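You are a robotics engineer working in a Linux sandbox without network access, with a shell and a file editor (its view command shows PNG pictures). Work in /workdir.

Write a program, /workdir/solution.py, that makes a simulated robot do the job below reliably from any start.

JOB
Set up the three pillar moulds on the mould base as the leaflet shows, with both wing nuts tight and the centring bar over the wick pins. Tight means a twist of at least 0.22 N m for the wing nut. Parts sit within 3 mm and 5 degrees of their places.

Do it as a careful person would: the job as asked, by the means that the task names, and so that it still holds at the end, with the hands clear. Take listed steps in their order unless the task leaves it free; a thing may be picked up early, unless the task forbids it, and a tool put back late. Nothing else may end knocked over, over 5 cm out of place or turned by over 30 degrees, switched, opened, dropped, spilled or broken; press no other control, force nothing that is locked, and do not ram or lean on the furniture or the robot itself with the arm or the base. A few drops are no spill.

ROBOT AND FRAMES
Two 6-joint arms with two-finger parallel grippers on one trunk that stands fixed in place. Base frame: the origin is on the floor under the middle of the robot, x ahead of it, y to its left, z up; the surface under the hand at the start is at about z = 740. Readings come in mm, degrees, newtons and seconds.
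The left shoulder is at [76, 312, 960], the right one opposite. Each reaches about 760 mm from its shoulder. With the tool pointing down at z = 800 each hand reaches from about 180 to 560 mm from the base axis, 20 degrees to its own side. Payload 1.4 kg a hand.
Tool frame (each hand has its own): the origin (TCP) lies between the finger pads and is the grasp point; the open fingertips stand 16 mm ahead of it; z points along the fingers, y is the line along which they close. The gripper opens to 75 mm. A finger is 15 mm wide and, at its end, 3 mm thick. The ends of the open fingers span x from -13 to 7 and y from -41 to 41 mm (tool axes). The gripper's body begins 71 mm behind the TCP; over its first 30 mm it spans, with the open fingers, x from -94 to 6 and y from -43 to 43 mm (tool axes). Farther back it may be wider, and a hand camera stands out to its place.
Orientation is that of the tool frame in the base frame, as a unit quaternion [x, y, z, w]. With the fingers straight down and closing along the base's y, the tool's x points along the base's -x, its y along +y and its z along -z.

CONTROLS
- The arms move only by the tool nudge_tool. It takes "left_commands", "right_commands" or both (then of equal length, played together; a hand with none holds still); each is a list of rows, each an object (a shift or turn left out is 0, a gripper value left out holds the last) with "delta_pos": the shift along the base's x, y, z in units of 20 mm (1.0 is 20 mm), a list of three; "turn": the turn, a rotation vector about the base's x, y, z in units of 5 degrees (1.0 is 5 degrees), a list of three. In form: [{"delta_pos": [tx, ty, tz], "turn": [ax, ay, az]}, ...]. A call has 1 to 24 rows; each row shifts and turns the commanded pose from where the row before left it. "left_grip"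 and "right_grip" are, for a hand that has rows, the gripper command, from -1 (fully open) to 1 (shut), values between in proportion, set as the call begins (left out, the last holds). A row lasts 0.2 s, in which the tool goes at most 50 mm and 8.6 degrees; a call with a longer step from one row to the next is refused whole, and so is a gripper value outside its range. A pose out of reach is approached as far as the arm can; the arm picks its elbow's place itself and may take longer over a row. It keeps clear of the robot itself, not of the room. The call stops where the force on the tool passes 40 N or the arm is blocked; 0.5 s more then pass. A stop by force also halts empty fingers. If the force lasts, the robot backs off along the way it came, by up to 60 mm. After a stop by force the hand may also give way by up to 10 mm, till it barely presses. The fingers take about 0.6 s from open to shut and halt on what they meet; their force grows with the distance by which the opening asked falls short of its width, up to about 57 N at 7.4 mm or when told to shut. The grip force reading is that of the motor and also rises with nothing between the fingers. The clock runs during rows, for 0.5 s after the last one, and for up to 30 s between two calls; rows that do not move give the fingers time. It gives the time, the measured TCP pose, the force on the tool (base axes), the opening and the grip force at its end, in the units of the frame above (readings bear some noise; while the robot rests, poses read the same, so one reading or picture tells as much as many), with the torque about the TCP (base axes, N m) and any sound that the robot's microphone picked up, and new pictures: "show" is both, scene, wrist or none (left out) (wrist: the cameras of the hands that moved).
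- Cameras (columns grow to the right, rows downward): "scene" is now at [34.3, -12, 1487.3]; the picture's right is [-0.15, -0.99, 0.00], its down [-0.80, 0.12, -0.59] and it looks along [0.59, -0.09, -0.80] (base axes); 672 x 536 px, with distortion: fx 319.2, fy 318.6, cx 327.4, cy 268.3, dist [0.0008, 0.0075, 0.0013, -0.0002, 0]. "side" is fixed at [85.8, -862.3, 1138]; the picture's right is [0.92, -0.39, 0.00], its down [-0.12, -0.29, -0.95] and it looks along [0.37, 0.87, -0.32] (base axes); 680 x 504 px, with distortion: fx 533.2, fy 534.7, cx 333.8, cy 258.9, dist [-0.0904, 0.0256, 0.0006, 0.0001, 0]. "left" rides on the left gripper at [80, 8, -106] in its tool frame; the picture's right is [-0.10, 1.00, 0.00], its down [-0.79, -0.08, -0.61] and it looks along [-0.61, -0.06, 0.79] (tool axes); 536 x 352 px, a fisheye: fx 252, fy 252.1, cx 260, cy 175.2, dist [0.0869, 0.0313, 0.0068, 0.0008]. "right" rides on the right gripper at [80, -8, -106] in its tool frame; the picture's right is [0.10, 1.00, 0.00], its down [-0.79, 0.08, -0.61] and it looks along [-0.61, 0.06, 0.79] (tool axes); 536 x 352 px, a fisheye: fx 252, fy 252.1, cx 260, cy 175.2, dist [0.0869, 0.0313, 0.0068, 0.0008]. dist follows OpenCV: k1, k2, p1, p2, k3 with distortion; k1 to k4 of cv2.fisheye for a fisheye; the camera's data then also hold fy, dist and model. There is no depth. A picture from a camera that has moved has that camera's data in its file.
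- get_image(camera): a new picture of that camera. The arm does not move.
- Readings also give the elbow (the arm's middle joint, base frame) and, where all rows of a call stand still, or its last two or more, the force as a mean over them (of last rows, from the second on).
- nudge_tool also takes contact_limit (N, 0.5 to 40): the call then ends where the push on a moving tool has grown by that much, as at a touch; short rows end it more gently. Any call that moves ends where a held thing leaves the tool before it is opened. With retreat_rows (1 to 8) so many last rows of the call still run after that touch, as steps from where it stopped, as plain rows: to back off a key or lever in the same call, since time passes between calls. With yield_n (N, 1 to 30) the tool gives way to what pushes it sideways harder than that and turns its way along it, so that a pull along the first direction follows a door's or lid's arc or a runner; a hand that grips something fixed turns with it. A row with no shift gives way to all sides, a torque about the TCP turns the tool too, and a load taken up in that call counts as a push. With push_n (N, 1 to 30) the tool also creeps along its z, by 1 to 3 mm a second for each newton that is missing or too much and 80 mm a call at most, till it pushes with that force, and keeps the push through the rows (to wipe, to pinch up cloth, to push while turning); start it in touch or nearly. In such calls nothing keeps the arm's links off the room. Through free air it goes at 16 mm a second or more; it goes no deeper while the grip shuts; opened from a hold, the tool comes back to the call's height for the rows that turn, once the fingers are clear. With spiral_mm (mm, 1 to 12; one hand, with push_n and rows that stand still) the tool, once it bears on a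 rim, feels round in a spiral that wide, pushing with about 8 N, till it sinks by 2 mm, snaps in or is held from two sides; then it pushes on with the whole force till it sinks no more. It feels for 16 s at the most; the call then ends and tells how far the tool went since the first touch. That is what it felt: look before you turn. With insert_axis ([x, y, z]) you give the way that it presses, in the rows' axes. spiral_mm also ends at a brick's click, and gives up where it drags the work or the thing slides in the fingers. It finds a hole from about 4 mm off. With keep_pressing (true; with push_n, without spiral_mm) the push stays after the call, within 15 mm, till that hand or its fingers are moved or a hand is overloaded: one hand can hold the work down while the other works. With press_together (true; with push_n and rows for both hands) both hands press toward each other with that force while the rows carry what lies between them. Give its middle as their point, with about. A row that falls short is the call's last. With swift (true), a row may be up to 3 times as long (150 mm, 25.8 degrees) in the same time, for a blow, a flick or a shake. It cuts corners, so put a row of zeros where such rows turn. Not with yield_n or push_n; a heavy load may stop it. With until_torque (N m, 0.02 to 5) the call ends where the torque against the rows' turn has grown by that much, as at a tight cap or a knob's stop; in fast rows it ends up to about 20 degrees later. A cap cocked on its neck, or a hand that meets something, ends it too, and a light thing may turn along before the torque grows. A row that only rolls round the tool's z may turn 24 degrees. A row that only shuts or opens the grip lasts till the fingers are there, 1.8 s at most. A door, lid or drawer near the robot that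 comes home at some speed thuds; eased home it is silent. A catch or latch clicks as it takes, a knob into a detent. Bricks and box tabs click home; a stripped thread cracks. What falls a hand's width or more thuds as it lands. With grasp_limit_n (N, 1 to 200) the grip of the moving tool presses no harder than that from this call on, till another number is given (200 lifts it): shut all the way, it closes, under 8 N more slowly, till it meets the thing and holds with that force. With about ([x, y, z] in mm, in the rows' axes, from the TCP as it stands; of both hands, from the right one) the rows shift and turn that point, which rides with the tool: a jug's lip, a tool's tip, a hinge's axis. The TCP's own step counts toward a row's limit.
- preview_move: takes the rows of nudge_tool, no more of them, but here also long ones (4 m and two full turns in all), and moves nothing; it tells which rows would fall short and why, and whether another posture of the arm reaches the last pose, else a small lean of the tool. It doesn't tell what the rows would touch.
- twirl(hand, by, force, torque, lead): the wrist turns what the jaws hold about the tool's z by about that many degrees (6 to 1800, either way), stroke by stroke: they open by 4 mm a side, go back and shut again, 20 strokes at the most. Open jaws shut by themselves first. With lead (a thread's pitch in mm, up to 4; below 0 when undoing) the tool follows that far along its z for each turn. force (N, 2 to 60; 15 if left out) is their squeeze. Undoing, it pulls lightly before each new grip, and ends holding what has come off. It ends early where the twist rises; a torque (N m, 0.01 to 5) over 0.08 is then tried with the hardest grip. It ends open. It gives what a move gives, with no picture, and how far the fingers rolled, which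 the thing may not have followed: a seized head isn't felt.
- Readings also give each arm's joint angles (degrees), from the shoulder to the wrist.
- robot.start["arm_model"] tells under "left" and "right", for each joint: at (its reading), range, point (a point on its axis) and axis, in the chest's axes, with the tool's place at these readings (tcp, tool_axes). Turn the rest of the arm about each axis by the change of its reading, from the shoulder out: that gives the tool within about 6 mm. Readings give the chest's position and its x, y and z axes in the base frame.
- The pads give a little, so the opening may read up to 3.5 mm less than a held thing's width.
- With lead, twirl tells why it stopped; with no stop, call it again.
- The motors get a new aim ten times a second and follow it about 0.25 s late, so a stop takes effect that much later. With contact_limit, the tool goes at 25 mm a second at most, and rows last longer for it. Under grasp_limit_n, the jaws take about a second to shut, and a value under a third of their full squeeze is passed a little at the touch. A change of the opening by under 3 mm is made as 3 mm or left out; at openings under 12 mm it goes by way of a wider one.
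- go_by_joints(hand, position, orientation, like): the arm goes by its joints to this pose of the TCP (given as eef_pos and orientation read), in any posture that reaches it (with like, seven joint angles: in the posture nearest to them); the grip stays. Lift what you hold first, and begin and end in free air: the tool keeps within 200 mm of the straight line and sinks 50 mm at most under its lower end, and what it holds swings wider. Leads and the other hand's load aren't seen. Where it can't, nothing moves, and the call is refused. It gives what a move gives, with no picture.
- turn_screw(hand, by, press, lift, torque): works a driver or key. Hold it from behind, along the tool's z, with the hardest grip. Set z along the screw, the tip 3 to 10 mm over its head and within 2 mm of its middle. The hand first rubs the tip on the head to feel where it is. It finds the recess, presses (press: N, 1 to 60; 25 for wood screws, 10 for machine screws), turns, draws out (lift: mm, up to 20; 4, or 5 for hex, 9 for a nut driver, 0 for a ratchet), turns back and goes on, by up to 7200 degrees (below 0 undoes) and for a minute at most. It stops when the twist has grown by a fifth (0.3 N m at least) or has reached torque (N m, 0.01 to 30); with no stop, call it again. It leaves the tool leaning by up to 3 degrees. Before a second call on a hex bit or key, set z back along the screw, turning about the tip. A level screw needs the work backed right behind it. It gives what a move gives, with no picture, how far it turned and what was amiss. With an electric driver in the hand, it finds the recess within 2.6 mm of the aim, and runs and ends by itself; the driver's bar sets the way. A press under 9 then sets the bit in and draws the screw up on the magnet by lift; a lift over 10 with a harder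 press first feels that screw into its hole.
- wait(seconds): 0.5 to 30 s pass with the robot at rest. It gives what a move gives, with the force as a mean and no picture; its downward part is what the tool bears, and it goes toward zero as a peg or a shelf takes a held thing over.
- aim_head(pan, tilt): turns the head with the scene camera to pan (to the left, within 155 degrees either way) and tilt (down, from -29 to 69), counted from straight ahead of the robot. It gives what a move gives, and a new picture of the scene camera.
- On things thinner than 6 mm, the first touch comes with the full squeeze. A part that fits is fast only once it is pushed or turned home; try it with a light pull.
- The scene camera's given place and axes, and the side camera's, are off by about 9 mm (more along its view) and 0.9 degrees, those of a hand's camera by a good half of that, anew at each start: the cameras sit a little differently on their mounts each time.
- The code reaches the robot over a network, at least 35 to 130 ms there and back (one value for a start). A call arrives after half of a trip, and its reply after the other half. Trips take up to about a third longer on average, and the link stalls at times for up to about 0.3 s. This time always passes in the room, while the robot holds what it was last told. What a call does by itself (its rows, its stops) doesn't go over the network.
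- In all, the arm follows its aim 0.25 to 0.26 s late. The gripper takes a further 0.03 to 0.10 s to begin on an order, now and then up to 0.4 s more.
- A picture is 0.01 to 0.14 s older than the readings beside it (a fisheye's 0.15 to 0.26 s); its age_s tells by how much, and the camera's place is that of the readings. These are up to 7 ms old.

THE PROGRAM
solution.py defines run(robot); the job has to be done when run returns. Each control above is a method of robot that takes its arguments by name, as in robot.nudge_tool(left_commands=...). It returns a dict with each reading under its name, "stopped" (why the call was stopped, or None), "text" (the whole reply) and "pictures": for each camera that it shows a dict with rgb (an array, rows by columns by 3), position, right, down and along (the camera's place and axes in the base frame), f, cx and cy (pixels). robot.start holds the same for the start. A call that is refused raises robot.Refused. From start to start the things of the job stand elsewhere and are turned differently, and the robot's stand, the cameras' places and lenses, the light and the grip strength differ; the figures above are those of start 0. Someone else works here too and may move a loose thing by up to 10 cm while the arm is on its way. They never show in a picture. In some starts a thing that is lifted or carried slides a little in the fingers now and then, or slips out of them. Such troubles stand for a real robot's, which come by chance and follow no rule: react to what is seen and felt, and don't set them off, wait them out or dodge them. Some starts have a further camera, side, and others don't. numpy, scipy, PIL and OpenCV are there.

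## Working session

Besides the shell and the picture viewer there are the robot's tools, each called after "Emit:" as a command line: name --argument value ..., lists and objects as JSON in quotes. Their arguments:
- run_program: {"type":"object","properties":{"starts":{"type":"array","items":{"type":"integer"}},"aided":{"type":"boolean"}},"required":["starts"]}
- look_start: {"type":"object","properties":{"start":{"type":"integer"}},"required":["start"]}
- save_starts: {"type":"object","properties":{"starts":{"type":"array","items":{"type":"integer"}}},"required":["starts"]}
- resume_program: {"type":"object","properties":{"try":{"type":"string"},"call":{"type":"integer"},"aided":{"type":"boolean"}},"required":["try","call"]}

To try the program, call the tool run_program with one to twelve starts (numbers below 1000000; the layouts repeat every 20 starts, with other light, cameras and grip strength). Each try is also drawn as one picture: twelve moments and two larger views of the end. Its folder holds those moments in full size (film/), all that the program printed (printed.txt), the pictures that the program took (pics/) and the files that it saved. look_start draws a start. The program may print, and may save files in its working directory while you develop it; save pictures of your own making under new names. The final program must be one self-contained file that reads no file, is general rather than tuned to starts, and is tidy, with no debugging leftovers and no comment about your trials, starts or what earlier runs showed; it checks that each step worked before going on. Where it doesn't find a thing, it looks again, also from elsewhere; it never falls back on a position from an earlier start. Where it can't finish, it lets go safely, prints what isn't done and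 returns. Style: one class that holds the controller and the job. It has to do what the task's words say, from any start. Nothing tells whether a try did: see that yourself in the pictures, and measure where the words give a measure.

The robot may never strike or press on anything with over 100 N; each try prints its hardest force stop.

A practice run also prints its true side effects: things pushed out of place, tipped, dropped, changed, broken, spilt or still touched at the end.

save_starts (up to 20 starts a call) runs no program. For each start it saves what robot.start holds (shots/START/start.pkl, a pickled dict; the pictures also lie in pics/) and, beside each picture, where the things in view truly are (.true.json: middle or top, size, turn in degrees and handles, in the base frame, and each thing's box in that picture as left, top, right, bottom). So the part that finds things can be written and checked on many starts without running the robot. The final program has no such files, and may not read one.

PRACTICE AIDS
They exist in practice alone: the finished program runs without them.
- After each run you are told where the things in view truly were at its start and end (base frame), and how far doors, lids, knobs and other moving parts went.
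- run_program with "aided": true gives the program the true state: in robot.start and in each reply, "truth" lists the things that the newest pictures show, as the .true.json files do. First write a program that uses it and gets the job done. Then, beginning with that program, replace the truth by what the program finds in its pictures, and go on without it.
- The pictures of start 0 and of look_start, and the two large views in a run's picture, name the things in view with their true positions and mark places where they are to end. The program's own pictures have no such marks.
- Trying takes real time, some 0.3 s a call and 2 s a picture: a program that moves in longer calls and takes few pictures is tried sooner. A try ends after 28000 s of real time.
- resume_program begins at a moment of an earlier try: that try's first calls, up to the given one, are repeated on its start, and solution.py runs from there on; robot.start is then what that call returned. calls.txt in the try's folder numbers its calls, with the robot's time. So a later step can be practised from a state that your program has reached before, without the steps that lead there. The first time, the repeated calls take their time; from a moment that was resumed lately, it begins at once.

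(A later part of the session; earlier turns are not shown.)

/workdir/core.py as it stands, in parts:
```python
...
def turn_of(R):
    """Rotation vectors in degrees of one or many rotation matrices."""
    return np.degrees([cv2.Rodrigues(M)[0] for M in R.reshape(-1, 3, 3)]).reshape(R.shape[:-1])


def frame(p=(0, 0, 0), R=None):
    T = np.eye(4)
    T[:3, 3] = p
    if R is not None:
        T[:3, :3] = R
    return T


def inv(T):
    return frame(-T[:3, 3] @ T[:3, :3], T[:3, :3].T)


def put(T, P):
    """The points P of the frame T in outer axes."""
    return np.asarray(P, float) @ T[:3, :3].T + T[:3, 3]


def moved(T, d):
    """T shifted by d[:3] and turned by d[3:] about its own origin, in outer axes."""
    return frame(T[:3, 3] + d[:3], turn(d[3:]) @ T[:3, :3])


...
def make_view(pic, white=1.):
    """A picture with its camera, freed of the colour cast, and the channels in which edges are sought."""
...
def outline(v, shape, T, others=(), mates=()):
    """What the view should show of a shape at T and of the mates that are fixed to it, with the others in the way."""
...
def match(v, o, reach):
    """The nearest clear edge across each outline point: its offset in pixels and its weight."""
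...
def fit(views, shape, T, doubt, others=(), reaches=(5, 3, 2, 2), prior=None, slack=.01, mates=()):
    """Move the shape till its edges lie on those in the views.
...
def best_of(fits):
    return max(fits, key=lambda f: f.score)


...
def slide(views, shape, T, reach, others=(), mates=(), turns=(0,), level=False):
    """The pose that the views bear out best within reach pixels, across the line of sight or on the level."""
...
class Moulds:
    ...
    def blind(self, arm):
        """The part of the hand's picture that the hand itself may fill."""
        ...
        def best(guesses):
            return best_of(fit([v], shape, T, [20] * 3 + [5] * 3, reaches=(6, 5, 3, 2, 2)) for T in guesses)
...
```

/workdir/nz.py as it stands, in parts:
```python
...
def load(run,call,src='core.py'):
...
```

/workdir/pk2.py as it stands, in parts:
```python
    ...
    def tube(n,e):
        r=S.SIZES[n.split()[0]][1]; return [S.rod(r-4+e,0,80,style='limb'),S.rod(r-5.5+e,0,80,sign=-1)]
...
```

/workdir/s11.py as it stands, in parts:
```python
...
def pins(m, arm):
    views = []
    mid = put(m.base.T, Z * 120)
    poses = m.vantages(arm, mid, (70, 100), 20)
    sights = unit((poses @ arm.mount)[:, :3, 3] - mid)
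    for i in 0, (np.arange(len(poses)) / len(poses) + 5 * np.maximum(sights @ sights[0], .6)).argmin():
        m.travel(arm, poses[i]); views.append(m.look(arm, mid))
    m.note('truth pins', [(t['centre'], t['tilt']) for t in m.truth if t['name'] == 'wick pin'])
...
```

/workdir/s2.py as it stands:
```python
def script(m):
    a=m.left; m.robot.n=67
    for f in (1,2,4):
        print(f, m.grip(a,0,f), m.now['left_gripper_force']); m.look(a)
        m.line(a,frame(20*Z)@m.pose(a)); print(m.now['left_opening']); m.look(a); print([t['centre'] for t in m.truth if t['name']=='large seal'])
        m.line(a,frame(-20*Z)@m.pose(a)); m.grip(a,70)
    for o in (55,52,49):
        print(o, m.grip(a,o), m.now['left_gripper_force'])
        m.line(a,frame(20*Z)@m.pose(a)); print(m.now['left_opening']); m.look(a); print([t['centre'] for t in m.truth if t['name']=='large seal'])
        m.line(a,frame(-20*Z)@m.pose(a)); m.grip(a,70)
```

View /workdir/v/a.png

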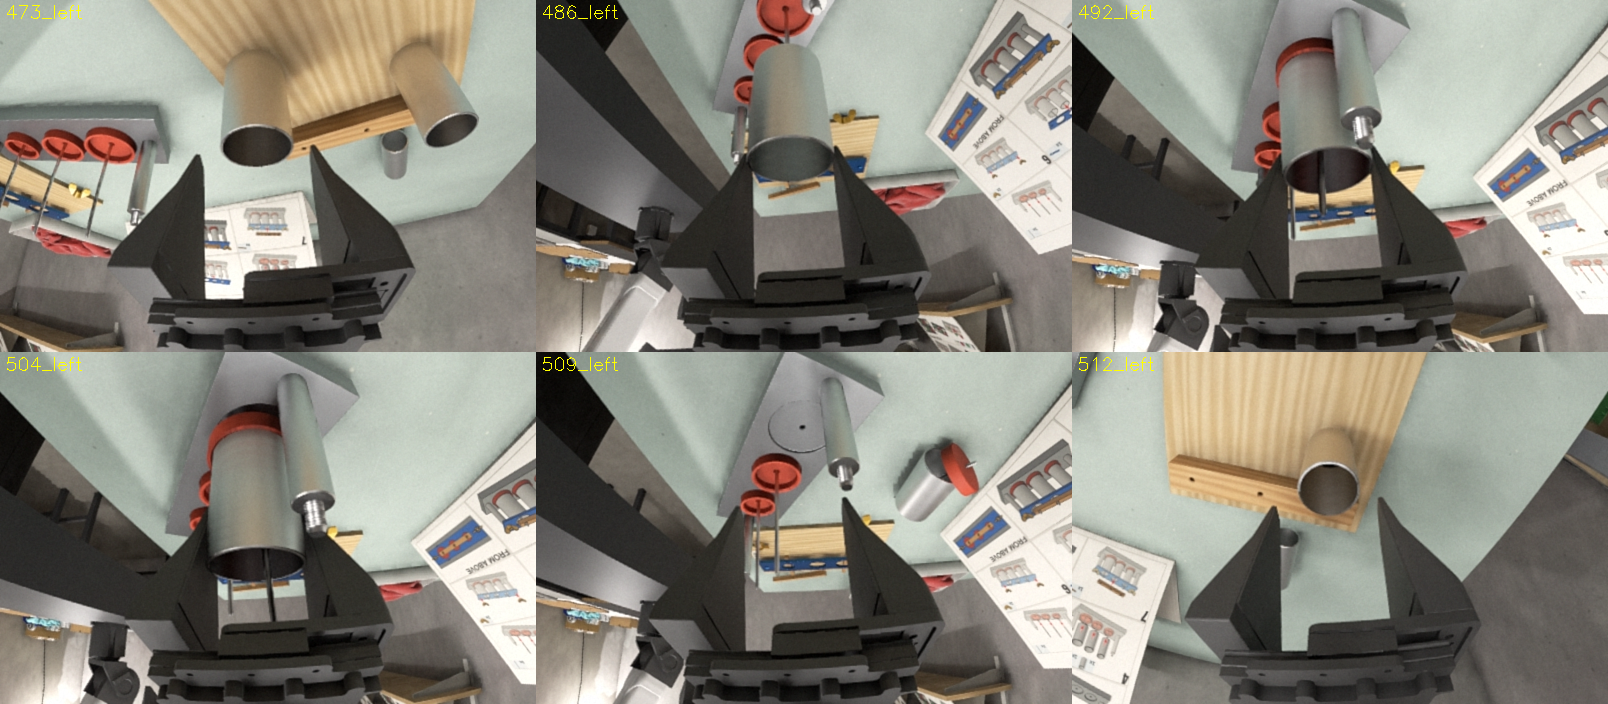

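```bash
cd /workdir; for r in 045_start6 045_start2; do echo "== $r"; awk '/>> PLAN medium tube/{f=1} f{print} /SEAT medium tube/{if(f) exit}' runs/$r/log.txt | grep -v "fit#.* base\|board pic" | tail -42 | cut -c1-175; done; grep -n "force=" src_old*/shapes.py | grep -i "Z \* 8, Z \* 72\|tube" | cut -c1-150; grep -n "make_tube" -A9 src_old1/shapes.py | grep force
```

```text
== 045_start6
   fit#829 medium seal pic[516] score 0.00 seen 0 d [0. 0. 0. 0. 0. 0.]
   fit#830 medium seal pic[516] score 0.00 seen 0 d [0. 0. 0. 0. 0. 0.]
   fit#831 medium tube pic[516] score 0.85 seen 323 d [-0.8  0.3  0.8 -0.1 -0.7  0.1]
   fit#832 medium tube pic[516] score 0.86 seen 323 d [-0.8  0.2  0.8 -0.1 -0.7  0.1]
   fit#833 medium tube pic[516] score 0.81 seen 325 d [-0.8  0.3  0.8 -0.1 -0.8  0.1]
>> HOLD [-0.8  0.2  0.8 -0.1 -0.7  0.1] ([513.0, -87.0, 931.0], 10, 1) ([518.0, -88.0, 932.0], 144.0, 2)
517 819.3 nudge l n17  [ 512.1 -101.2  865.9] F[ 0.5 -1.6  1.5] o40.9 
518 820.6 nudge l n4  [ 512.2 -101.9  860. ] F[ 1.3 -1.3  1.5] o40.9 
519 822.0 nudge l n4  [ 511.9 -101.9  858.2] F[0.  0.3 2. ] o40.9 
520 823.3 nudge l n4  [ 510.5 -101.7  857.4] F[ 3.2 -4.   2.2] o40.9 
>> hover [ 5.5 -8.8 17.6 -1.9 -1.6  0.1] [3.2, -4.0, 2.2]
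521 824.4 wait r n0 {'seconds': 0.5} [ 114.9 -397.8  987.2] F[ 0.5 -0.2  0.7] o15.0 
   fit#836 medium seal pic[522] score 0.60 seen 86 d [-2.4 -0.1 -0.2 -0.   0.   0. ]
   fit#837 medium seal pic[522] score 0.61 seen 86 d [-2.5 -0.1 -0.2 -0.   0.   0. ]
   fit#838 medium tube pic[522] score 0.87 seen 328 d [-0.9  0.1  1.1  0.  -1.2 -0. ]
   fit#839 medium tube pic[522] score 0.87 seen 328 d [-0.9  0.   1.1  0.  -1.2 -0. ]
   fit#840 medium tube pic[522] score 0.87 seen 328 d [-0.9  0.1  1.1  0.  -1.2 -0. ]
>> HOLD [-0.9  0.   1.1  0.  -1.2 -0. ] ([517.0, -94.0, 822.0], 10, 3) ([520.0, -95.0, 823.0], 144.0, 4)
523 826.0 nudge l n4  [ 508.  -100.9  855.9] F[ 0.7 -3.6  1.9] o40.9 
524 827.3 nudge l n4  [508.5 -99.6 854.3] F[ 2.3 -4.9  3.3] o40.9 
525 828.7 nudge l n4  [509.2 -98.3 853.5] F[ 0.3 -3.6  3.5] o40.9 
526 830.0 nudge l n4  [510.7 -97.5 852.1] F[ 2.6 -5.5  3.1] o40.9 
>> hover [ 3.9 -8.3 13.8 -1.6 -0.7 -0. ] [2.6, -5.5, 3.1]
527 831.8 nudge l n6  [511.  -97.  849.9] F[ 1.6 -6.1  4.3] o40.9 
528 833.5 nudge l n6  [511.6 -97.2 848.1] F[ 1.9 -7.5  4.4] o40.9 
529 835.3 nudge l n6  [511.7 -97.2 845.4] F[ 2.9 -7.6  6. ] o40.9 
530 836.9 nudge l n5  [511.  -97.2 845. ] F[ 3.4 -8.2  5. ] o41.3 
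531 838.4 nudge l n5  [509.1 -96.2 844.3] F[ 3.4 -7.9  7. ] o41.6 
>> lower [ 4.  -4.7  6.2 -1.2 -0.9  0.1] [3.4, -7.9, 7.0]
532 841.6 nudge l n13  [505.  -90.3 835.8] F[-0.5 -4.   9.8] o40.9 
533 844.8 nudge l n13  [505.6 -90.1 835.1] F[-0.7 -4.   9.9] o40.9 
534 845.9 nudge l n3  [505.6 -89.8 837.2] F[ 2.1 -5.9  5. ] o40.9 
>> press [-0.3  7.1 -0.1  3.3 -0.1 -0.2] [2.1, -5.9, 5.0]
535 847.0 wait r n0 {'seconds': 0.5} [ 114.9 -397.8  987.2] F[0.6 0.4 0. ] o15.0 
>> PUSH True [-1.5  4.3  2.3  2.6 -0.1 -0.4] [0.7, -4.6, 6.1]
>>   is ([524.0, -82.0, 813.0], 142.0, 21)
537 848.1 nudge l n1 {'left_grip': -0.3866666666666667, 'grasp_limit_n': 200} [504.5 -86.6 832.5] F[ 2.  -6.1  4.8] o51.4 
538 850.0 nudge l n7  [452.5 -67.7 832. ] F[-1.  -1.7  3.7] o52.1 
539 851.1 wait r n0 {'seconds': 0.5} [ 114.9 -397.8  987.2] F[0.2 0.  0.2] o15.0 
   fit#845 medium tube pic[540] score 0.21 seen 210 d [-0.3  3.8  2.4  0.1  1.5  0. ]
   fit#846 medium tube pic[540] score 0.16 seen 182 d [-0.2 -0.9 -0.   0.6 -0.1 -0. ]
>> SEAT medium tube False ([512.0, -80.0, 806.0], 10, 1) ([473.0, -68.0, 788.0], 65.0, 121)
== 045_start2
>> hover [ -0.9   0.3 125.7   0.3  -0.   -0.3] [-1.5, 0.8, -1.2]
559 911.4 wait r n0 {'seconds': 0.5} [ 116.2 -400.6  989.9] F[ 0.7 -0.4  0.1] o14.3 
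   fit#896 medium seal pic[560] score 0.90 seen 71 d [-0.7  0.2 -0.  -0.  -0.  -0. ]
   fit#897 medium seal pic[560] score 0.91 seen 71 d [-0.7  0.2 -0.  -0.  -0.  -0. ]
   fit#898 medium tube pic[560] score 0.82 seen 385 d [ 0.7  0.  -1.2 -0.1 -0.6  0. ]
   fit#899 medium tube pic[560] score 0.82 seen 385 d [ 0.7  0.  -1.2 -0.1 -0.6  0. ]
   fit#900 medium tube pic[560] score 0.76 seen 385 d [ 0.4 -0.  -0.9  0.  -1.9 -0. ]
>> HOLD [ 0.7  0.  -1.2 -0.1 -0.6  0. ] ([397.0, -61.0, 930.0], -35, 0) ([400.0, -62.0, 929.0], -99.0, 1)
561 915.6 nudge l n17  [404.  -60.6 842.9] F[ 1.   0.4 -0.1] o41.2 
562 916.8 nudge l n3  [401.9 -60.2 840.8] F[ 1.7 -1.4  0.9] o41.2 
563 918.0 nudge l n3  [400.7 -61.1 842.3] F[ 1.6 -0.5 -0.6] o41.2 
564 919.1 nudge l n3  [399.8 -61.9 844. ] F[ 1.7  0.1 -1.5] o41.2 
>> hover [-0.2 -0.3 12.7 -0.2 -0.   0.1] [1.7, 0.1, -1.5]
565 920.2 wait r n0 {'seconds': 0.5} [ 116.1 -400.6  989.9] F[0.2 0.  0.8] o14.3 
   fit#903 medium seal pic[566] score 0.81 seen 95 d [ 0.4 -0.   0.   0.   0.  -0. ]
   fit#904 medium seal pic[566] score 0.81 seen 95 d [ 0.4 -0.1  0.   0.   0.  -0. ]
   fit#905 medium tube pic[566] score 0.79 seen 297 d [ 1.3  0.2 -1.4 -0.2 -0.   0.1]
   fit#906 medium tube pic[566] score 0.79 seen 297 d [ 1.3  0.2 -1.4 -0.2  0.   0.1]
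   fit#907 medium tube pic[566] score 0.75 seen 294 d [ 0.9  0.2 -1.2 -0.1 -1.5  0.1]
>> HOLD [ 1.3  0.2 -1.4 -0.2 -0.   0.1] ([397.0, -60.0, 813.0], -34, 1) ([403.0, -61.0, 815.0], -99.0, 0)
567 921.6 nudge l n3  [401.4 -63.8 847. ] F[ 1.2 -1.1  0.2] o41.2 
568 922.8 nudge l n3  [399.  -60.1 844.3] F[-0.9  0.3 -0.5] o41.2 
569 924.0 nudge l n3  [401.  -61.1 846.4] F[-0.7 -0.7  0.1] o41.2 
570 925.1 nudge l n3  [402.9 -61.3 847. ] F[-1.6  0.8 -0.6] o41.2 
>> hover [ 0.4 -0.  13.2 -0.2  0.1  0.1] [-1.6, 0.8, -0.6]
571 926.7 nudge l n5  [403.4 -62.5 841.7] F[ 0.  -1.1  0. ] o41.2 
572 928.1 nudge l n4  [403.2 -63.2 839.8] F[-1.   0.8  1.7] o41.2 
573 929.5 nudge l n4  [402.9 -63.5 839.6] F[-0.7  1.2  2.9] o41.2 
574 930.9 nudge l n4  [402.5 -63.9 839.6] F[-0.5  1.8  3.3] o41.2 
>> lower [ 1.7 -1.4  5.8 -0.2 -0.3  0. ] [-0.5, 1.8, 3.3]
575 934.1 nudge l n13  [398.  -57.4 836.2] F[-2.   1.2  1.4] o40.9 
576 935.2 nudge l n3  [397.9 -58.2 837.1] F[-0.7 -0.6 -0.5] o40.9 
>> press [-5.5  4.6  3.3  0.9  1.  -0.4] [-0.7, -0.6, -0.5]
577 936.3 wait r n0 {'seconds': 0.5} [ 116.1 -400.6  990. ] F[-0.6 -0.6  0.1] o14.3 
>> PUSH True [-5.5  4.   3.8  0.9  1.  -0.3] [-0.3, 0.1, -0.3]
>>   is ([402.0, -61.0, 809.0], -102.0, 7)
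579 937.5 nudge l n1 {'left_grip': -0.3866666666666667, 'grasp_limit_n': 200} [398.4 -58.6 837.5] F[ 0.  -0.1  0.5] o51.8 
580 939.4 nudge l n7  [386.5 -47.8 878.8] F[-0.4  0.3 -0.2] o51.8 
581 940.5 wait r n0 {'seconds': 0.5} [ 116.1 -400.6  990. ] F[0.3 0.1 0.2] o14.3 
   fit#912 medium tube pic[582] score 0.42 seen 364 d [-3.7  3.5 -0.9  0.2 -3.4  0. ]
   fit#913 medium tube pic[582] score 0.41 seen 350 d [-4.2  3.4 -1.3  0.8 -0.9 -0.1]
>> SEAT medium tube True ([398.0, -61.0, 803.0], -35, 0) ([398.0, -59.0, 807.0], -103.0, 13)
src_old10/shapes.py:117:                      pinches=[([Z * 8, Z * 72], Y, 2 * r - 8)], grasps=[grasp(Z * 67, tilt, 2 * r - 8) for tilt in range(-48,
src_old11/shapes.py:117:                      pinches=[([Z * 8, Z * 72], Y, 2 * r - 8)], grasps=[grasp(Z * 67, tilt, 2 * r - 8) for tilt in range(-48,
src_old12/shapes.py:135:                      grasps=grasps, pinches=[([Z * 8, Z * 72], Y, 2 * r - 8)], force=15,
src_old13/shapes.py:135:                      grasps=grasps, pinches=[([Z * 8, Z * 72], Y, 2 * r - 8)], force=15,
src_old5/shapes.py:114:                      pinches=[([Z * 8, Z * 72], Y, 2 * r - 8)], grasps=[grasp(Z * 67, tilt, 2 * r - 8) for tilt in range(-48, 
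src_old6/shapes.py:116:                      pinches=[([Z * 8, Z * 72], Y, 2 * r - 8)], grasps=[grasp(Z * 67, tilt, 2 * r - 8) for tilt in range(-48, 
src_old7/shapes.py:117:                      pinches=[([Z * 8, Z * 72], Y, 2 * r - 8)], grasps=[grasp(Z * 67, tilt, 2 * r - 8) for tilt in range(-48, 
src_old8/shapes.py:117:                      pinches=[([Z * 8, Z * 72], Y, 2 * r - 8)], grasps=[grasp(Z * 67, tilt, 2 * r - 8) for tilt in range(-48, 
src_old9/shapes.py:117:                      pinches=[([Z * 8, Z * 72], Y, 2 * r - 8)], grasps=[grasp(Z * 67, tilt, 2 * r - 8) for tilt in range(-48, 
73-                      grasps=[grasp(Z * 67, tilt, 2 * r - 8) for tilt in range(-48, 85, 12)], rise=122, mouth=9.5, force=15)
```

```bash
cd /workdir; ls runs/051_start313/state*; cat runs/050_start313/pics/504_left.json | head -c 900; echo; cat > t313.py <<'E'
from nz import *
import json,cv2,glob
from PIL import Image
run='050_start313'
calls=sorted(int(f.split('state')[-1][:-4]) for f in glob.glob('runs/051_start313/state*.pkl'))
S,m=load('051_start313',calls[6])
print([p.name for p in m.parts if p.seated])
arm=m.left; tube,seal,pin=m.tubes[0],m.seals[0],m.pins[0]; home=m.base.T@tube.home; tube.T=None
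ims=[]
for n in (486,492,504,509):
    pic=json.load(open(f'runs/{run}/pics/{n}_left.json')); pic['rgb']=np.array(Image.open(f'runs/{run}/pics/{n}_left.png').convert('RGB'))
    v=S.make_view(pic,arm.cast)
    dark=(v.smooth.max(2)<.55*v.level)&(np.ptp(v.smooth,axis=2)<.12*v.level)
    m.now={**m.now,'left_opening':49 if n<509 else 60}
    v.free=1-cv2.dilate(cv2.morphologyEx(m.blind(arm)&dark,cv2.MORPH_OPEN,np.ones((3,3))),np.ones((7,7)))
    oth=[(tube.shape,S.frame(S.Z*{486:126,492:13,504:0,509:-500}[n])@home)]+[(s.shape,s.T) for s in m.seals]
    T=S.slide([v],m.base.shape,m.base.T,40,oth,turns=(-4,-2,0,2,4))
    f=S.fit([v],m.base.shape,T,[10]*3+[4]*3,oth,(6,5,3,2,2)); v.T=m.base.T@S.inv(f.T)@v.T
    print(n,'base',round(f.score,2),round(f.seen),'cam',(S.inv(home)@v.T)[:3,3],S.turn_of(v.T[:3,:3]))
    im=cv2.resize(pic['rgb'],None,fx=2,fy=2,interpolation=cv2.INTER_CUBIC)
    def draw(shape,T,c,oth=()):
        for u in S.outline(v,shape,T,oth).uv: cv2.circle(im,tuple(((u+.25)*2).round().astype(int)),1,c,-1)
    draw(m.base.shape,m.base.T,(0,0,255),oth)
    if n in(492,504):
        top=home@S.frame(S.Z*(80 if n==492 else 67)); best=[]
        for ax in range(-20,21,5):
          for ay in range(-20,21,5):
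            T0=S.moved(top,np.r_[0,0,0,ax,ay,0])@S.frame(-67*S.Z)
            best.append(S.fit([v],tube.shape,T0,[5,5,5,5,5,1],[(m.base.shape,m.base.T)],(8,6,4,3,2,2)))
        g=S.best_of(best); print('  tube',round(g.score,2),round(g.seen),'foot',S.put(S.inv(home),g.T[:3,3]),'top',S.put(S.inv(home)@g.T,[0,0,80]),'axis',(S.inv(home)@g.T)[:3,2]*57)
        draw(tube.shape,g.T,(0,255,0))
        h=S.best_of(S.fit([v],seal.shape,S.moved(seal.T,np.r_[0,0,dz,ax,ay,0]),[3,3,4,8,8,1],[(tube.shape,g.T),(m.base.shape,m.base.T)],(6,4,3,2,2)) for dz in(0,4) for ax in(-10,0,10) for ay in(-10,0,10))
        print('  seal',round(h.score,2),round(h.seen),S.put(S.inv(seal.T),h.T[:3,3]),(S.inv(home)@h.T)[:3,2]*57)
        draw(seal.shape,seal.T,(255,255,0),[(tube.shape,g.T),(m.base.shape,m.base.T)])
        ims.append(im[:560,250:800])
cv2.imwrite('v/a.png',np.hstack(ims)[...,::-1])
E
python t313.py
```

```text
runs/051_start313/state100.pkl
runs/051_start313/state1033.pkl
runs/051_start313/state1184.pkl
runs/051_start313/state1239.pkl
runs/051_start313/state180.pkl
runs/051_start313/state224.pkl
runs/051_start313/state272.pkl
runs/051_start313/state329.pkl
runs/051_start313/state407.pkl
runs/051_start313/state460.pkl
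runs/051_start313/state505.pkl
runs/051_start313/state550.pkl
runs/051_start313/state635.pkl
runs/051_start313/state680.pkl
runs/051_start313/state781.pkl
runs/051_start313/state883.pkl
{"position": [370.8, 95.1, 893.1], "right": [0.9906, -0.134, 0.0255], "down": [-0.0818, -0.4339, 0.8972], "along": [-0.1092, -0.8909, -0.4408], "f": 252.0, "cx": 260.0, "cy": 175.2, "fy": 252.1, "dist": [0.0869, 0.0313, 0.0068, 0.0008], "model": "fisheye", "age_s": 0.222}
['large seal', 'medium seal', 'small seal', 'large wick pin', 'medium wick pin', 'small wick pin']
486 base 0.62 595 cam [109.   54.8 264.5] [118.7  -8.5  -0.8]
492 base 0.49 985 cam [114.9  51.6 147.4] [116.3  -7.6  -0.5]
  tube 0.58 234 foot [25.4  8.7 18.3] top [-3.6 -6.2 91.3] axis [-20.6 -10.6  52.1]
  seal 0.92 58 [-0.  -1.1  0.1] [-0.6 -2.6 56.9]
504 base 0.49 981 cam [110.4  55.6 130.7] [117.   -7.4  -1.9]
  tube 0.55 348 foot [13.6  4.1 -1.7] top [-15.   -7.5  72.2] axis [-20.3  -8.2  52.6]
  seal 0.6 66 [ 1.7 -4.7  4.4] [-7.7  1.5 56.5]
509 base 0.62 1137 cam [128.5  69.7 170.6] [117.7  -6.6  -3.2]
```

View /workdir/v/a.png

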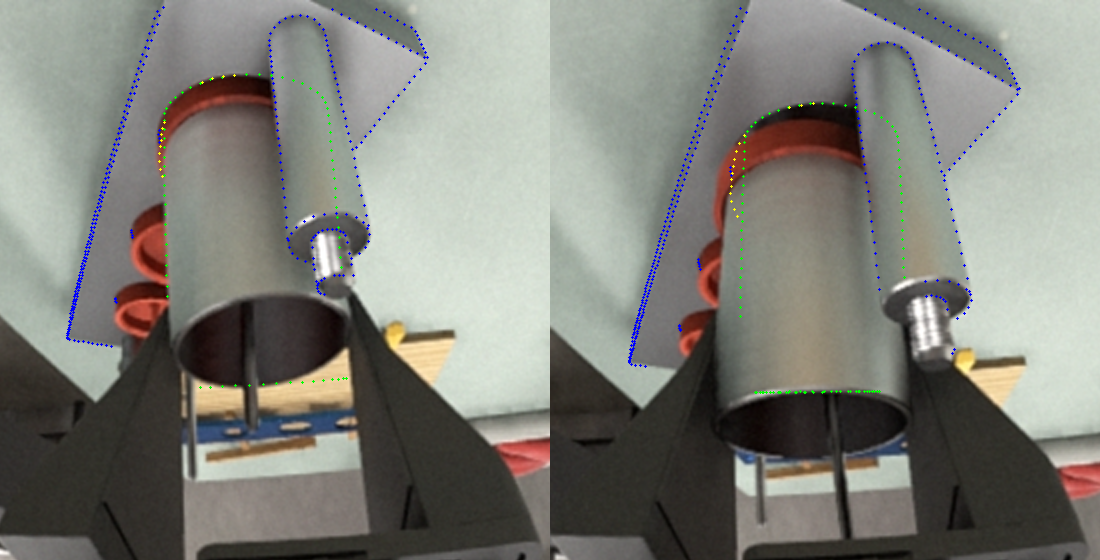

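```bash
cd /workdir; python - <<'E'
s=open('t313.py').read()
a=s.index("        top=home@"); b=s.index("        g=S.best_of(best)")
s=s[:a]+"""        best=[]
        for dz in range(0,25,4):
          for ax,ay in [(0,0),(8,0),(-8,0),(0,8),(0,-8)]:
            T0=S.moved(home@S.frame(S.Z*(67+dz)),np.r_[0,0,0,ax,ay,0])@S.frame(-67*S.Z)
            best.append(S.fit([v],tube.shape,T0,[3,3,3,3,3,1],[(m.base.shape,m.base.T),(seal.shape,S.frame(S.Z*5*(n==504))@seal.T)],(8,6,4,3,2,2)))
        best.sort(key=lambda f:-f.score*f.seen)
        for g in best[:4]: print('   ',round(g.score,2),round(g.seen),'foot',S.put(S.inv(home),g.T[:3,3]),'top',S.put(S.inv(home)@g.T,[0,0,80]))
        best=best[:1]
"""+s[b:]
open('t313.py','w').write(s)
E
python t313.py
```

```text
['large seal', 'medium seal', 'small seal', 'large wick pin', 'medium wick pin', 'small wick pin']
486 base 0.62 595 cam [109.   54.8 264.5] [118.7  -8.5  -0.8]
492 base 0.49 985 cam [114.9  51.6 147.4] [116.3  -7.6  -0.5]
    0.6 381 foot [10.5  7.1 10.1] top [15.1 -0.7 89.6]
    0.72 317 foot [1.7 2.5 6.5] top [ 7.9 -2.3 86.1]
    0.61 368 foot [12.8  4.8 21. ] top [ 3.1 -5.  99.8]
    0.59 375 foot [10.2  7.2 10. ] top [15.2 -0.9 89.4]
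  tube 0.6 381 foot [10.5  7.1 10.1] top [15.1 -0.7 89.6] axis [ 3.3 -5.5 56.6]
  seal 0.0 0 [0.3 0.7 0.5] [ 8.4 13.6 54.7]
504 base 0.49 981 cam [110.4  55.6 130.7] [117.   -7.4  -1.9]
    0.7 324 foot [ 9.   6.9 25.3] top [ -0.    3.3 104.7]
    0.58 359 foot [ 6.7  7.2 16.7] top [-8.6 -1.  94.8]
    0.63 329 foot [ 5.8  6.  23.5] top [  3.    4.8 103.5]
    0.62 312 foot [ 5.3  6.1 23.4] top [  3.7   4.  103.3]
  tube 0.7 324 foot [ 9.   6.9 25.3] top [ -0.    3.3 104.7] axis [-6.5 -2.5 56.6]
  seal 0.6 105 [ 2.1 -3.8  1. ] [-3.6 -2.7 56.8]
509 base 0.62 1137 cam [128.5  69.7 170.6] [117.7  -6.6  -3.2]
```

View /workdir/v/a.png

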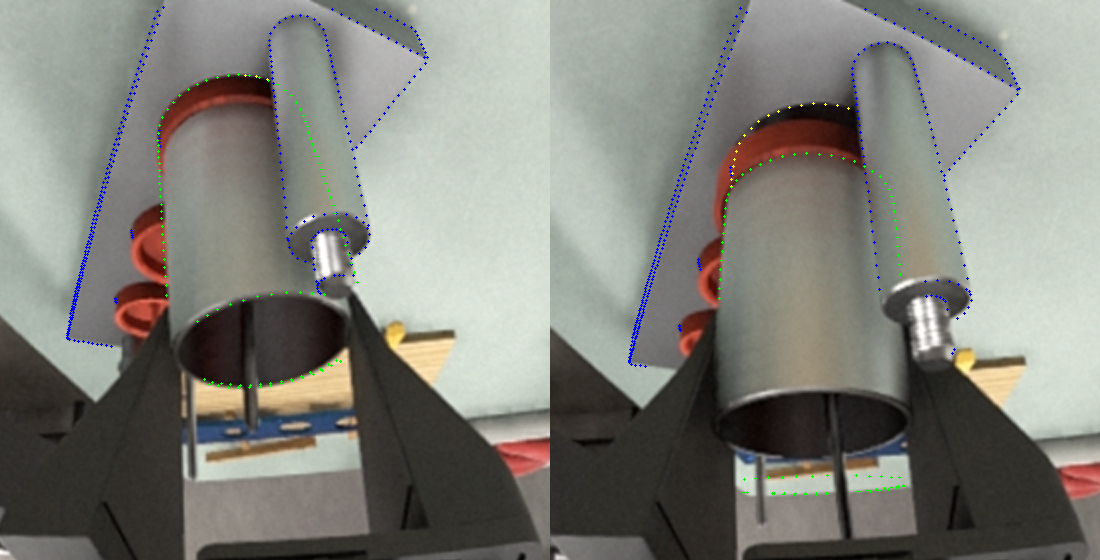

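```bash
cd /workdir; cat > ts3.py <<'E'
import glob,re,numpy as np
R=[]
for d in sorted(glob.glob('runs/04[4-9]_start*/log.txt')+glob.glob('runs/051_*/log.txt')):
    L=open(d).read().split('\n'); run=d[5:-8]; cur=None; last={}
    for l in L:
        if l.startswith('>> PLAN'): cur=l.split()[3] if ('tube' in l or 'pin' in l) and 'final True' in l else None
        if l.startswith('>> SEAT') or l.startswith('>> SETB'): cur=None
        m=re.match(r'\s+fit#\d+ (\w+) seal pic\[(\d+)\] score (\S+) seen (\S+)',l)
        if cur and m: last[m.group(2)]=max(last.get(m.group(2),(0,0,'','')),(float(m.group(3)),float(m.group(4)),cur,run+' '+m.group(2)))
    R+=last.values()
for k in 'tube','wick':
    for lo,hi in (1,30),(30,60),(60,100),(100,999):
        r=sorted(x for x in R if x[2]==k and lo<=x[1]<hi); print(k,lo,hi,len(r),[(x[0],x[1],x[3]) for x in r[:3]])
E
python ts3.py; sed -i 's/^    if n in(492,504):/    if n==509:\n        oth=m.around(tube,home); tube.T=home; f=m.refit(tube,[v],6,[2,2,1,2,2,2]); print("after release",f.score,f.seen,S.gap(f.T,home)); tube.T=None; f=m.refit(seal,[v],4,[1.5,1.5,.2,.2,.2,.2]); print("seal",f.score,f.seen)\n    if n==504:\n        tube.T=home; f=m.refit(tube,[v],6,[2,2,1,2,2,2]); print("before release",f.score,f.seen,S.gap(f.T,home)); f=m.refit(seal,[v],4,[1.5,1.5,.2,.2,.2,.2]); print("seal",f.score,f.seen); tube.T=None\n    if n in():/; s/^cv2.imwrite.*//' t313.py; python t313.py
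```

```text
tube 1 30 0 []
tube 30 60 4 [(0.91, 35.0, '046_start110 518'), (0.93, 34.0, '051_start307 537'), (0.93, 46.0, '046_start6 517')]
tube 60 100 75 [(0.57, 84.0, '048_start218 510'), (0.58, 86.0, '051_start306 549'), (0.58, 92.0, '051_start317 466')]
tube 100 999 83 [(0.52, 102.0, '045_start18 620'), (0.61, 141.0, '045_start18 638'), (0.68, 165.0, '044_start19 506')]
wick 1 30 0 []
wick 30 60 0 []
wick 60 100 3 [(0.56, 95.0, '046_start110 435'), (0.77, 72.0, '046_start110 441'), (0.84, 82.0, '044_start15 462')]
wick 100 999 191 [(0.35, 187.0, '044_start11 507'), (0.37, 250.0, '044_start15 359'), (0.43, 149.0, '045_start1 324')]
['large seal', 'medium seal', 'small seal', 'large wick pin', 'medium wick pin', 'small wick pin']
486 base 0.62 595 cam [109.   54.8 264.5] [118.7  -8.5  -0.8]
492 base 0.49 985 cam [114.9  51.6 147.4] [116.3  -7.6  -0.5]
504 base 0.49 981 cam [110.4  55.6 130.7] [117.   -7.4  -1.9]
before release 0.25626913529004913 323.88924954474436 [-2.7  5.2 -0.6 -0.3 -0.1 -0.1]
seal 0.33664401486905177 99.87549477098239
509 base 0.62 1137 cam [128.5  69.7 170.6] [117.7  -6.6  -3.2]
after release 0.3340326811638575 302.7628334833282 [ 1.2 -1.5  0.7  2.2  1.4  0. ]
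seal 0.0860815248344161 99.81422410977228
```

```bash
cd /workdir; python nz.py; cat src/kin.py | sed -n 1,160p
```

```text
z 857
left [80 70 60 50 40 30 20 10 90 80 70 60 50 40 30 20 10  0  0  0  0  0  0  0  0  0  0  0  0  0  0  0  0  0  0 90]
right [10 40 40 30 20 20 10  0 20 20 10  0  0  0  0  0  0  0  0  0  0  0  0  0  0  0  0  0  0 40 30 40 30 20 10 20]
z 853
left [80 70 60 50 40 30 20 10 90 80 70 60 50 40 30 20 10  0  0  0  0  0  0  0  0  0  0  0  0  0  0  0  0  0  0 90]
right [10 40 40 30 40 30 20 10 20 20 10  0  0  0  0  0  0  0  0  0  0  0  0  0  0  0  0  0  0 40 30 40 30 20 10 20]
z 849
left [80 70 60 50 40 30 20 10 90 90 80 70 60 50 40 30 20 10  0  0  0  0  0  0  0  0  0  0  0  0  0  0  0  0  0 90]
right [10 30 40 30 40 30 20 10 20 20 10  0  0  0  0  0  0  0  0  0  0  0  0  0  0  0  0  0  0 30 20 40 30 20 10 20]
left 0  12   R   R   R   R   R   R   R   R   R   R   R   R   R   R   R   R   R   R   R   R   R   R   R   R   R   R   R   R   R   R   R   R   R   R   R   R
left 1   0   R   R   R   R   R   R   R   R   R   R   R   R   R   R   R   R   R   R   R   R   R   R   R   R   R   R   R   R   R   R   R   R   R   R   R   R
left 2  15   R   R   R   R   R   R   R   R   R   R   R   R   R   R   R   R   R   R   R   R   R   R   R   R   R   R   R   R   R   R   R   R   R   R   R   R
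left 3  27   R   R   R   R   R   R   R   R   R   R   R   R   R   R   R   R   R   R   R   R   R   R   R   R   R   R   R   R   R   R   R   R   R   R   R   R
left 4  38   R   R   R   R   R   R   R   R  43  53  59  63  64  63  61  56  47  32   R   R   R   R   R   R   R   R   R   R   R   R   R   R   R   R   R   R
left 5  48   R   R   R   R   R   R   R   c  64  73  79  82  83  83  80  75  68  56  35   R   R   R   R   R   R   R   R   R   R   R   R   R   R   R   R   R
left 6  56   R   R   R   R   R   R   c   c   c  85  90  94  95  94  92  87  79  68  50   R   R   R   R   R   R   R   R   R   R   R   R   R   R   R   R   R
left 7   0   R   R   R   R   R   R   R   R   R   R   R   R   R   R   R   R   R   R   R   R   R   R   R   R   R   R   R   R   R   R   R   R   R   R   R   R
left 8  15   R   R   R   R   R   R   R   R   R   R   R   R   R   R   R   R   R   R   R   R   R   R   R   R   R   R   R   R   R   R   R   R   R   R   R   R
left 9  27   R   R   R   R   R   R   R   R   R   R   R   R   R   R   R   R   R   R   R   R   R   R   R   R   R   R   R   R   R   R   R   R   R   R   R   R
left 10  38  55  61  64  66  65  62  57  49  35   R   R   R   R   R   R   R   R   R   R   R   R   R   R   R   R   R   R   R   R   R   R   R   R   R   R  46
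left 11  48  74  80  83  84  84  81  76  69  57  37   R   R   R   R   R   R   R   R   R   R   R   R   R   R   R   R   R   R   R   R   R   R   R   R   c  65
right 0  12   R   R   R   R   R   R   R   R   R   R   R   R   R   R   R   R   R   R   R   R   R   R   R   R   R   R   R   R   R   R   R   R   R   R   R   R
right 1   0   R   R   R   R   R   R   R   R   R   R   R   R   R   R   R   R   R   R   R   R   R   R   R   R   R   R   R   R   R   R   R   R   R   R   R   R
right 2  15   R   R   R   R   R   R   R   R   R   R   R   R   R   R   R   R   R   R   R   R   R   R   R   R   R   R   R   R   R   R   R   R   R   R   R   R
right 3  27   R   R   R   R   R   R   R   R   R   R   R   R   R   R   R   R   R   R   R   R   R   R   R   R   R   R   R   R   R   R   R   R   R   R   R   R
right 4  38   R   R  30  43  50  54  55  54  50  43   R   R   R   R   R   R   R   R   R   R   R   R   R   R   R   R   R   R   R   R   R   R   R   R   R   R
right 5  48   R  42  58  67  72  76  77   c  72  66  57  41   R   R   R   R   R   R   R   R   R   R   R   R   R   R   R   R   R   R   R   R   R   R   R   R
right 6  56  31  57  71  79  85  88   c   c   c  79  70  56   R   R   R   R   R   R   R   R   R   R   R   R   R   R   R   R   R   R   R   R   R   R   R   R
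right 7   0   R   R   R   R   R   R   R   R   R   R   R   R   R   R   R   R   R   R   R   R   R   R   R   R   R   R   R   R   R   R   R   R   R   R   R   R
right 8  15   R   R   R   R   R   R   R   R   R   R   R   R   R   R   R   R   R   R   R   R   R   R   R   R   R   R   R   R   R   R   R   R   R   R   R   R
right 9  27   R   R   R   R   R   R   R   R   R   R   R   R   R   R   R   R   R   R   R   R   R   R   R   R   R   R   R   R   R   R   R   R   R   R   R   R
right 10  38  45  31   R   R   R   R   R   R   R   R   R   R   R   R   R   R   R   R   R   R   R   R   R   R   R   R   R   R   R  33  46  52  56  57  56  52
right 11  48  67  58  42   R   R   R   R   R   R   R   R   R   R   R   R   R   R   R   R   R   R   R   R   R   R   R   R   R  44  59  68  74  77   c   c  73
from vis import *
#--
# The arms

JOINTS = [0, 1, 3, 4, 5, 6]  # the six of the seven readings that move
STIFFNESS = np.radians([80, 80, 80, 10, 10, 10]) * 1000  # N mm a degree
SAG = np.array([0, .03, .03, .3, .75, .5])  # degrees a N m
FOLDED = [-28, 123, 82, 90]  # the four middle joints of a parked arm


def reading(reply, side):
    """The pose of a tool as the motors read it."""
    return frame(reply[side + '_eef_pos'], Rotation.from_quat(reply[side + '_orientation']).as_matrix())


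def make_arm(start, side):
    """An arm's axes and limits in the base frame."""
    model = start['arm_model'][side]
    chest = frame(start['chest position'], np.array(start['chest axes']).T)
    arm = Bag(side=side, at=np.array(model['at'])[JOINTS], limits=np.array(model['range'])[JOINTS],
              points=put(chest, model['point'])[JOINTS], axes=unit(model['axis'])[JOINTS] @ chest[:3, :3].T,
              home=chest @ frame(model['tcp'], Rotation.from_matrix(np.array(model['tool_axes']).T).as_matrix()))
    arm.wrist = arm.points[5] + arm.axes[5] * ((arm.points[4] - arm.points[5]) @ arm.axes[5])
    arm.parked = np.array([0 if side == 'left' else -60, *FOLDED, 0.])
    return arm


def links(arm, q):
    """How far each of the six links has moved from its place in the arm's model; q may be an array of postures."""
    q = np.asarray(q, float)
    out = np.zeros((6,) + q.shape[:-1] + (4, 4))
    out[..., 3, 3] = 1
    for i, (point, axis) in enumerate(zip(arm.points, arm.axes)):
        R = spin(axis, q[..., i] - arm.at[i])
        out[i, ..., :3, :3], out[i, ..., :3, 3] = R, point - R @ point
        if i:
            out[i] = out[i - 1] @ out[i]
    return out


def forward(arm, q):
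    """The pose of the tool as the motors read it in these postures."""
    return links(arm, q)[5] @ arm.home


def inverse(arm, T):
    """The elbow-up joint angles for one or many tool poses; the elbow is straight where the arm is too short."""
    up, pitch, _, _, swing, roll = arm.axes
    foot, shoulder, elbow, forearm = arm.points[:4]

    def apply(R, v):
        return (R @ v[..., None])[..., 0]
    G = T @ inv(arm.home)
    wrist = G[..., :3, :3] @ arm.wrist + G[..., :3, 3] - foot
    outward = np.cross(up, pitch) * np.sign(np.cross(up, pitch) @ (arm.wrist - foot))
    q1 = angle(up, outward, wrist)
    R = spin(up, -q1) @ G[..., :3, :3]
    lean = angle(pitch, roll, R @ roll)
    R = spin(pitch, -lean) @ R
    q5 = angle(swing, roll, R @ roll)
    q6 = angle(roll, swing, spin(swing, -q5) @ R @ swing)
    span = apply(spin(up, -q1), wrist) + foot - spin(pitch, lean) @ (arm.wrist - forearm) - shoulder
    upper, lower = elbow - shoulder, forearm - elbow
    a, b = norm(upper), norm(lower)
    cos = ((span * span).sum(-1) - a * a - b * b) / (2 * a * b)
    bend = angle(pitch, upper, lower)
    q3 = np.sign(bend) * np.degrees(np.arccos(np.clip(cos, -1, 1))) - bend
    q2 = angle(pitch, upper + spin(pitch, q3) @ lower, span)
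    middle = arm.limits.mean(1)
    return middle + wrap(arm.at + np.stack([q1, q2, q3, lean - q2 - q3, q5, q6], -1) - middle)


def gravity(arm, q):
    """The torque (N m) of the arm's own weight at each joint."""
    L = links(arm, q)
    p = arm.points
    masses = [(1, .6, (p[1] + p[2]) / 2), (1, .7, p[2]), (2, .5, (p[2] + p[3]) / 2), (2, .4, p[3]), (3, .4, p[4]),
              (4, .4, p[5]), (5, .7, put(arm.home, [-35, 0, -85]))]
    torque = np.zeros(np.shape(q))
    for i in range(1, 6):
        lever = sum(kg * (L[k] @ [*at, 1] - L[i] @ [*p[i], 1]) for k, kg, at in masses if k >= i)[..., :3]
        torque[..., i] = (cross(lever, -.0098 * Z) * (L[i][..., :3, :3] @ arm.axes[i])).sum(-1)
    return torque


def strain(arm, q, point, force):
    """How far the joints' aims must lie beyond the joints for the arm to push on a point with a force."""
    L = links(arm, q)
    levers = point - np.einsum('nij,nj->ni', L[:, :3], np.c_[arm.points, np.ones(6)])
    return (np.cross(levers, force) * np.einsum('nij,nj->ni', L[:, :3, :3], arm.axes)).sum(1) / STIFFNESS


def set_errors(arm, errors):
    """Take on the errors of the camera's mount, the joints' zeros, their sag and the arm's foot."""
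    mount, arm.offset, sag, foot = errors
    arm.mount = arm.given @ frame(mount[:3], turn(mount[3:]))
    arm.sag = SAG + sag
    arm.foot = arm.stand = frame(arm.points[0] + foot[:3], turn(foot[3:] - .9 * Y)) @ frame(-arm.points[0])


def carried(arm, q, play=0):
    """Where the tool truly is at these joint readings."""
    return arm.foot @ forward(arm, q + play + arm.offset + arm.sag * gravity(arm, q))


def joints(arm, T):
    """The joint readings at which the tool truly is at these poses."""
    q = inverse(arm, inv(arm.foot) @ T)
    return q - arm.offset - arm.sag * gravity(arm, q)


def between(A, B, step=30., degrees=6.):
    """Poses on the straight way from A to B, without A."""
    d = gap(B, A)
    n = int(max(norm(d[:3]) / step, norm(d[3:]) / degrees)) + 1
    return np.array([moved(A, d * (i + 1) / n) for i in range(n)])


def pointing(azimuth, tilt=0., roll=0.):
    """Tool axes that point down, leaning toward the azimuth by tilt and rolled about the tool's own z."""
    return spin(Z, azimuth) @ spin(Y, 180 - np.asarray(tilt, float)) @ spin(Z, roll)


def room(arm, q):
    """How many degrees the postures keep from the joints' limits, from a stretched elbow and from the other arm."""
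    limits = arm.limits + [[0, 0], [0, 0], [26, -18], [0, 0], [15, -15], [0, 0]]
    apart = norm(forward(arm, q)[..., None, :2, 3] - arm.neighbour, axis=-1)
    return np.concatenate([q - limits[:, 0], limits[:, 1] - q, (apart - 200) / 4], -1).min(-1)


@lru_cache
def hand_balls(opening):
    """Balls (x, y, z, radius) in the tool frame that fill the hand, the more amply the farther from its tips."""
    balls = []
    for z in (14.5, 11, 7, 2, -4, -11, -19, -28, -38, -48):
        r = np.interp(z, [-48, -36, -11, 16], [12.5, 9, 3.8, 1.4])
        back = np.interp(z, [-45, -38, -24, 0, 16], [-97, -70, -42, -21, -7.6])
        for x in np.linspace(back + r, 6.5 - r, int((6.5 - back) / max(1.8 * r, 4)) + 1):
            balls += [(x, side * (opening / 2 + r), z, r) for side in (-1, 1)]
    balls += [(x, y, -60, 15) for x in (-82, -58, -33, -8) for y in (-32, -11, 11, 32)]
    balls += [(x, y, -84, 15) for x in (-82, -45, -8) for y in (-30, 0, 30)]
    balls += [(-44, 0, z, 32) for z in (-110, -140, -170)] + [(85, 0, -117, 26), (50, 0, -120, 14), (15, 0, -120, 16)]
    balls = np.array(balls, float)
    balls[:, 3] += .03 * (14.5 - balls[:, 2])
    return balls


def distance(thing, P):
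    """Signed distance of points from a thing's blocks (middle, half sizes, whether round about z)."""
    Q = (P - thing.T[:3, 3]) @ (thing.T[:3, :3] @ thing.slope)
    least = np.full(Q.shape[:-1], 1e3)
    for block in thing.blocks:
        d = abs(Q - block[:3])
        if block[6]:
            d[..., 0], d[..., 1] = np.hypot(d[..., 0], d[..., 1]), -1e3
        d -= block[3:6]
        least = np.minimum(least, norm(np.maximum(d, 0), axis=-1) + np.minimum(d.max(-1), 0))
    return least
```

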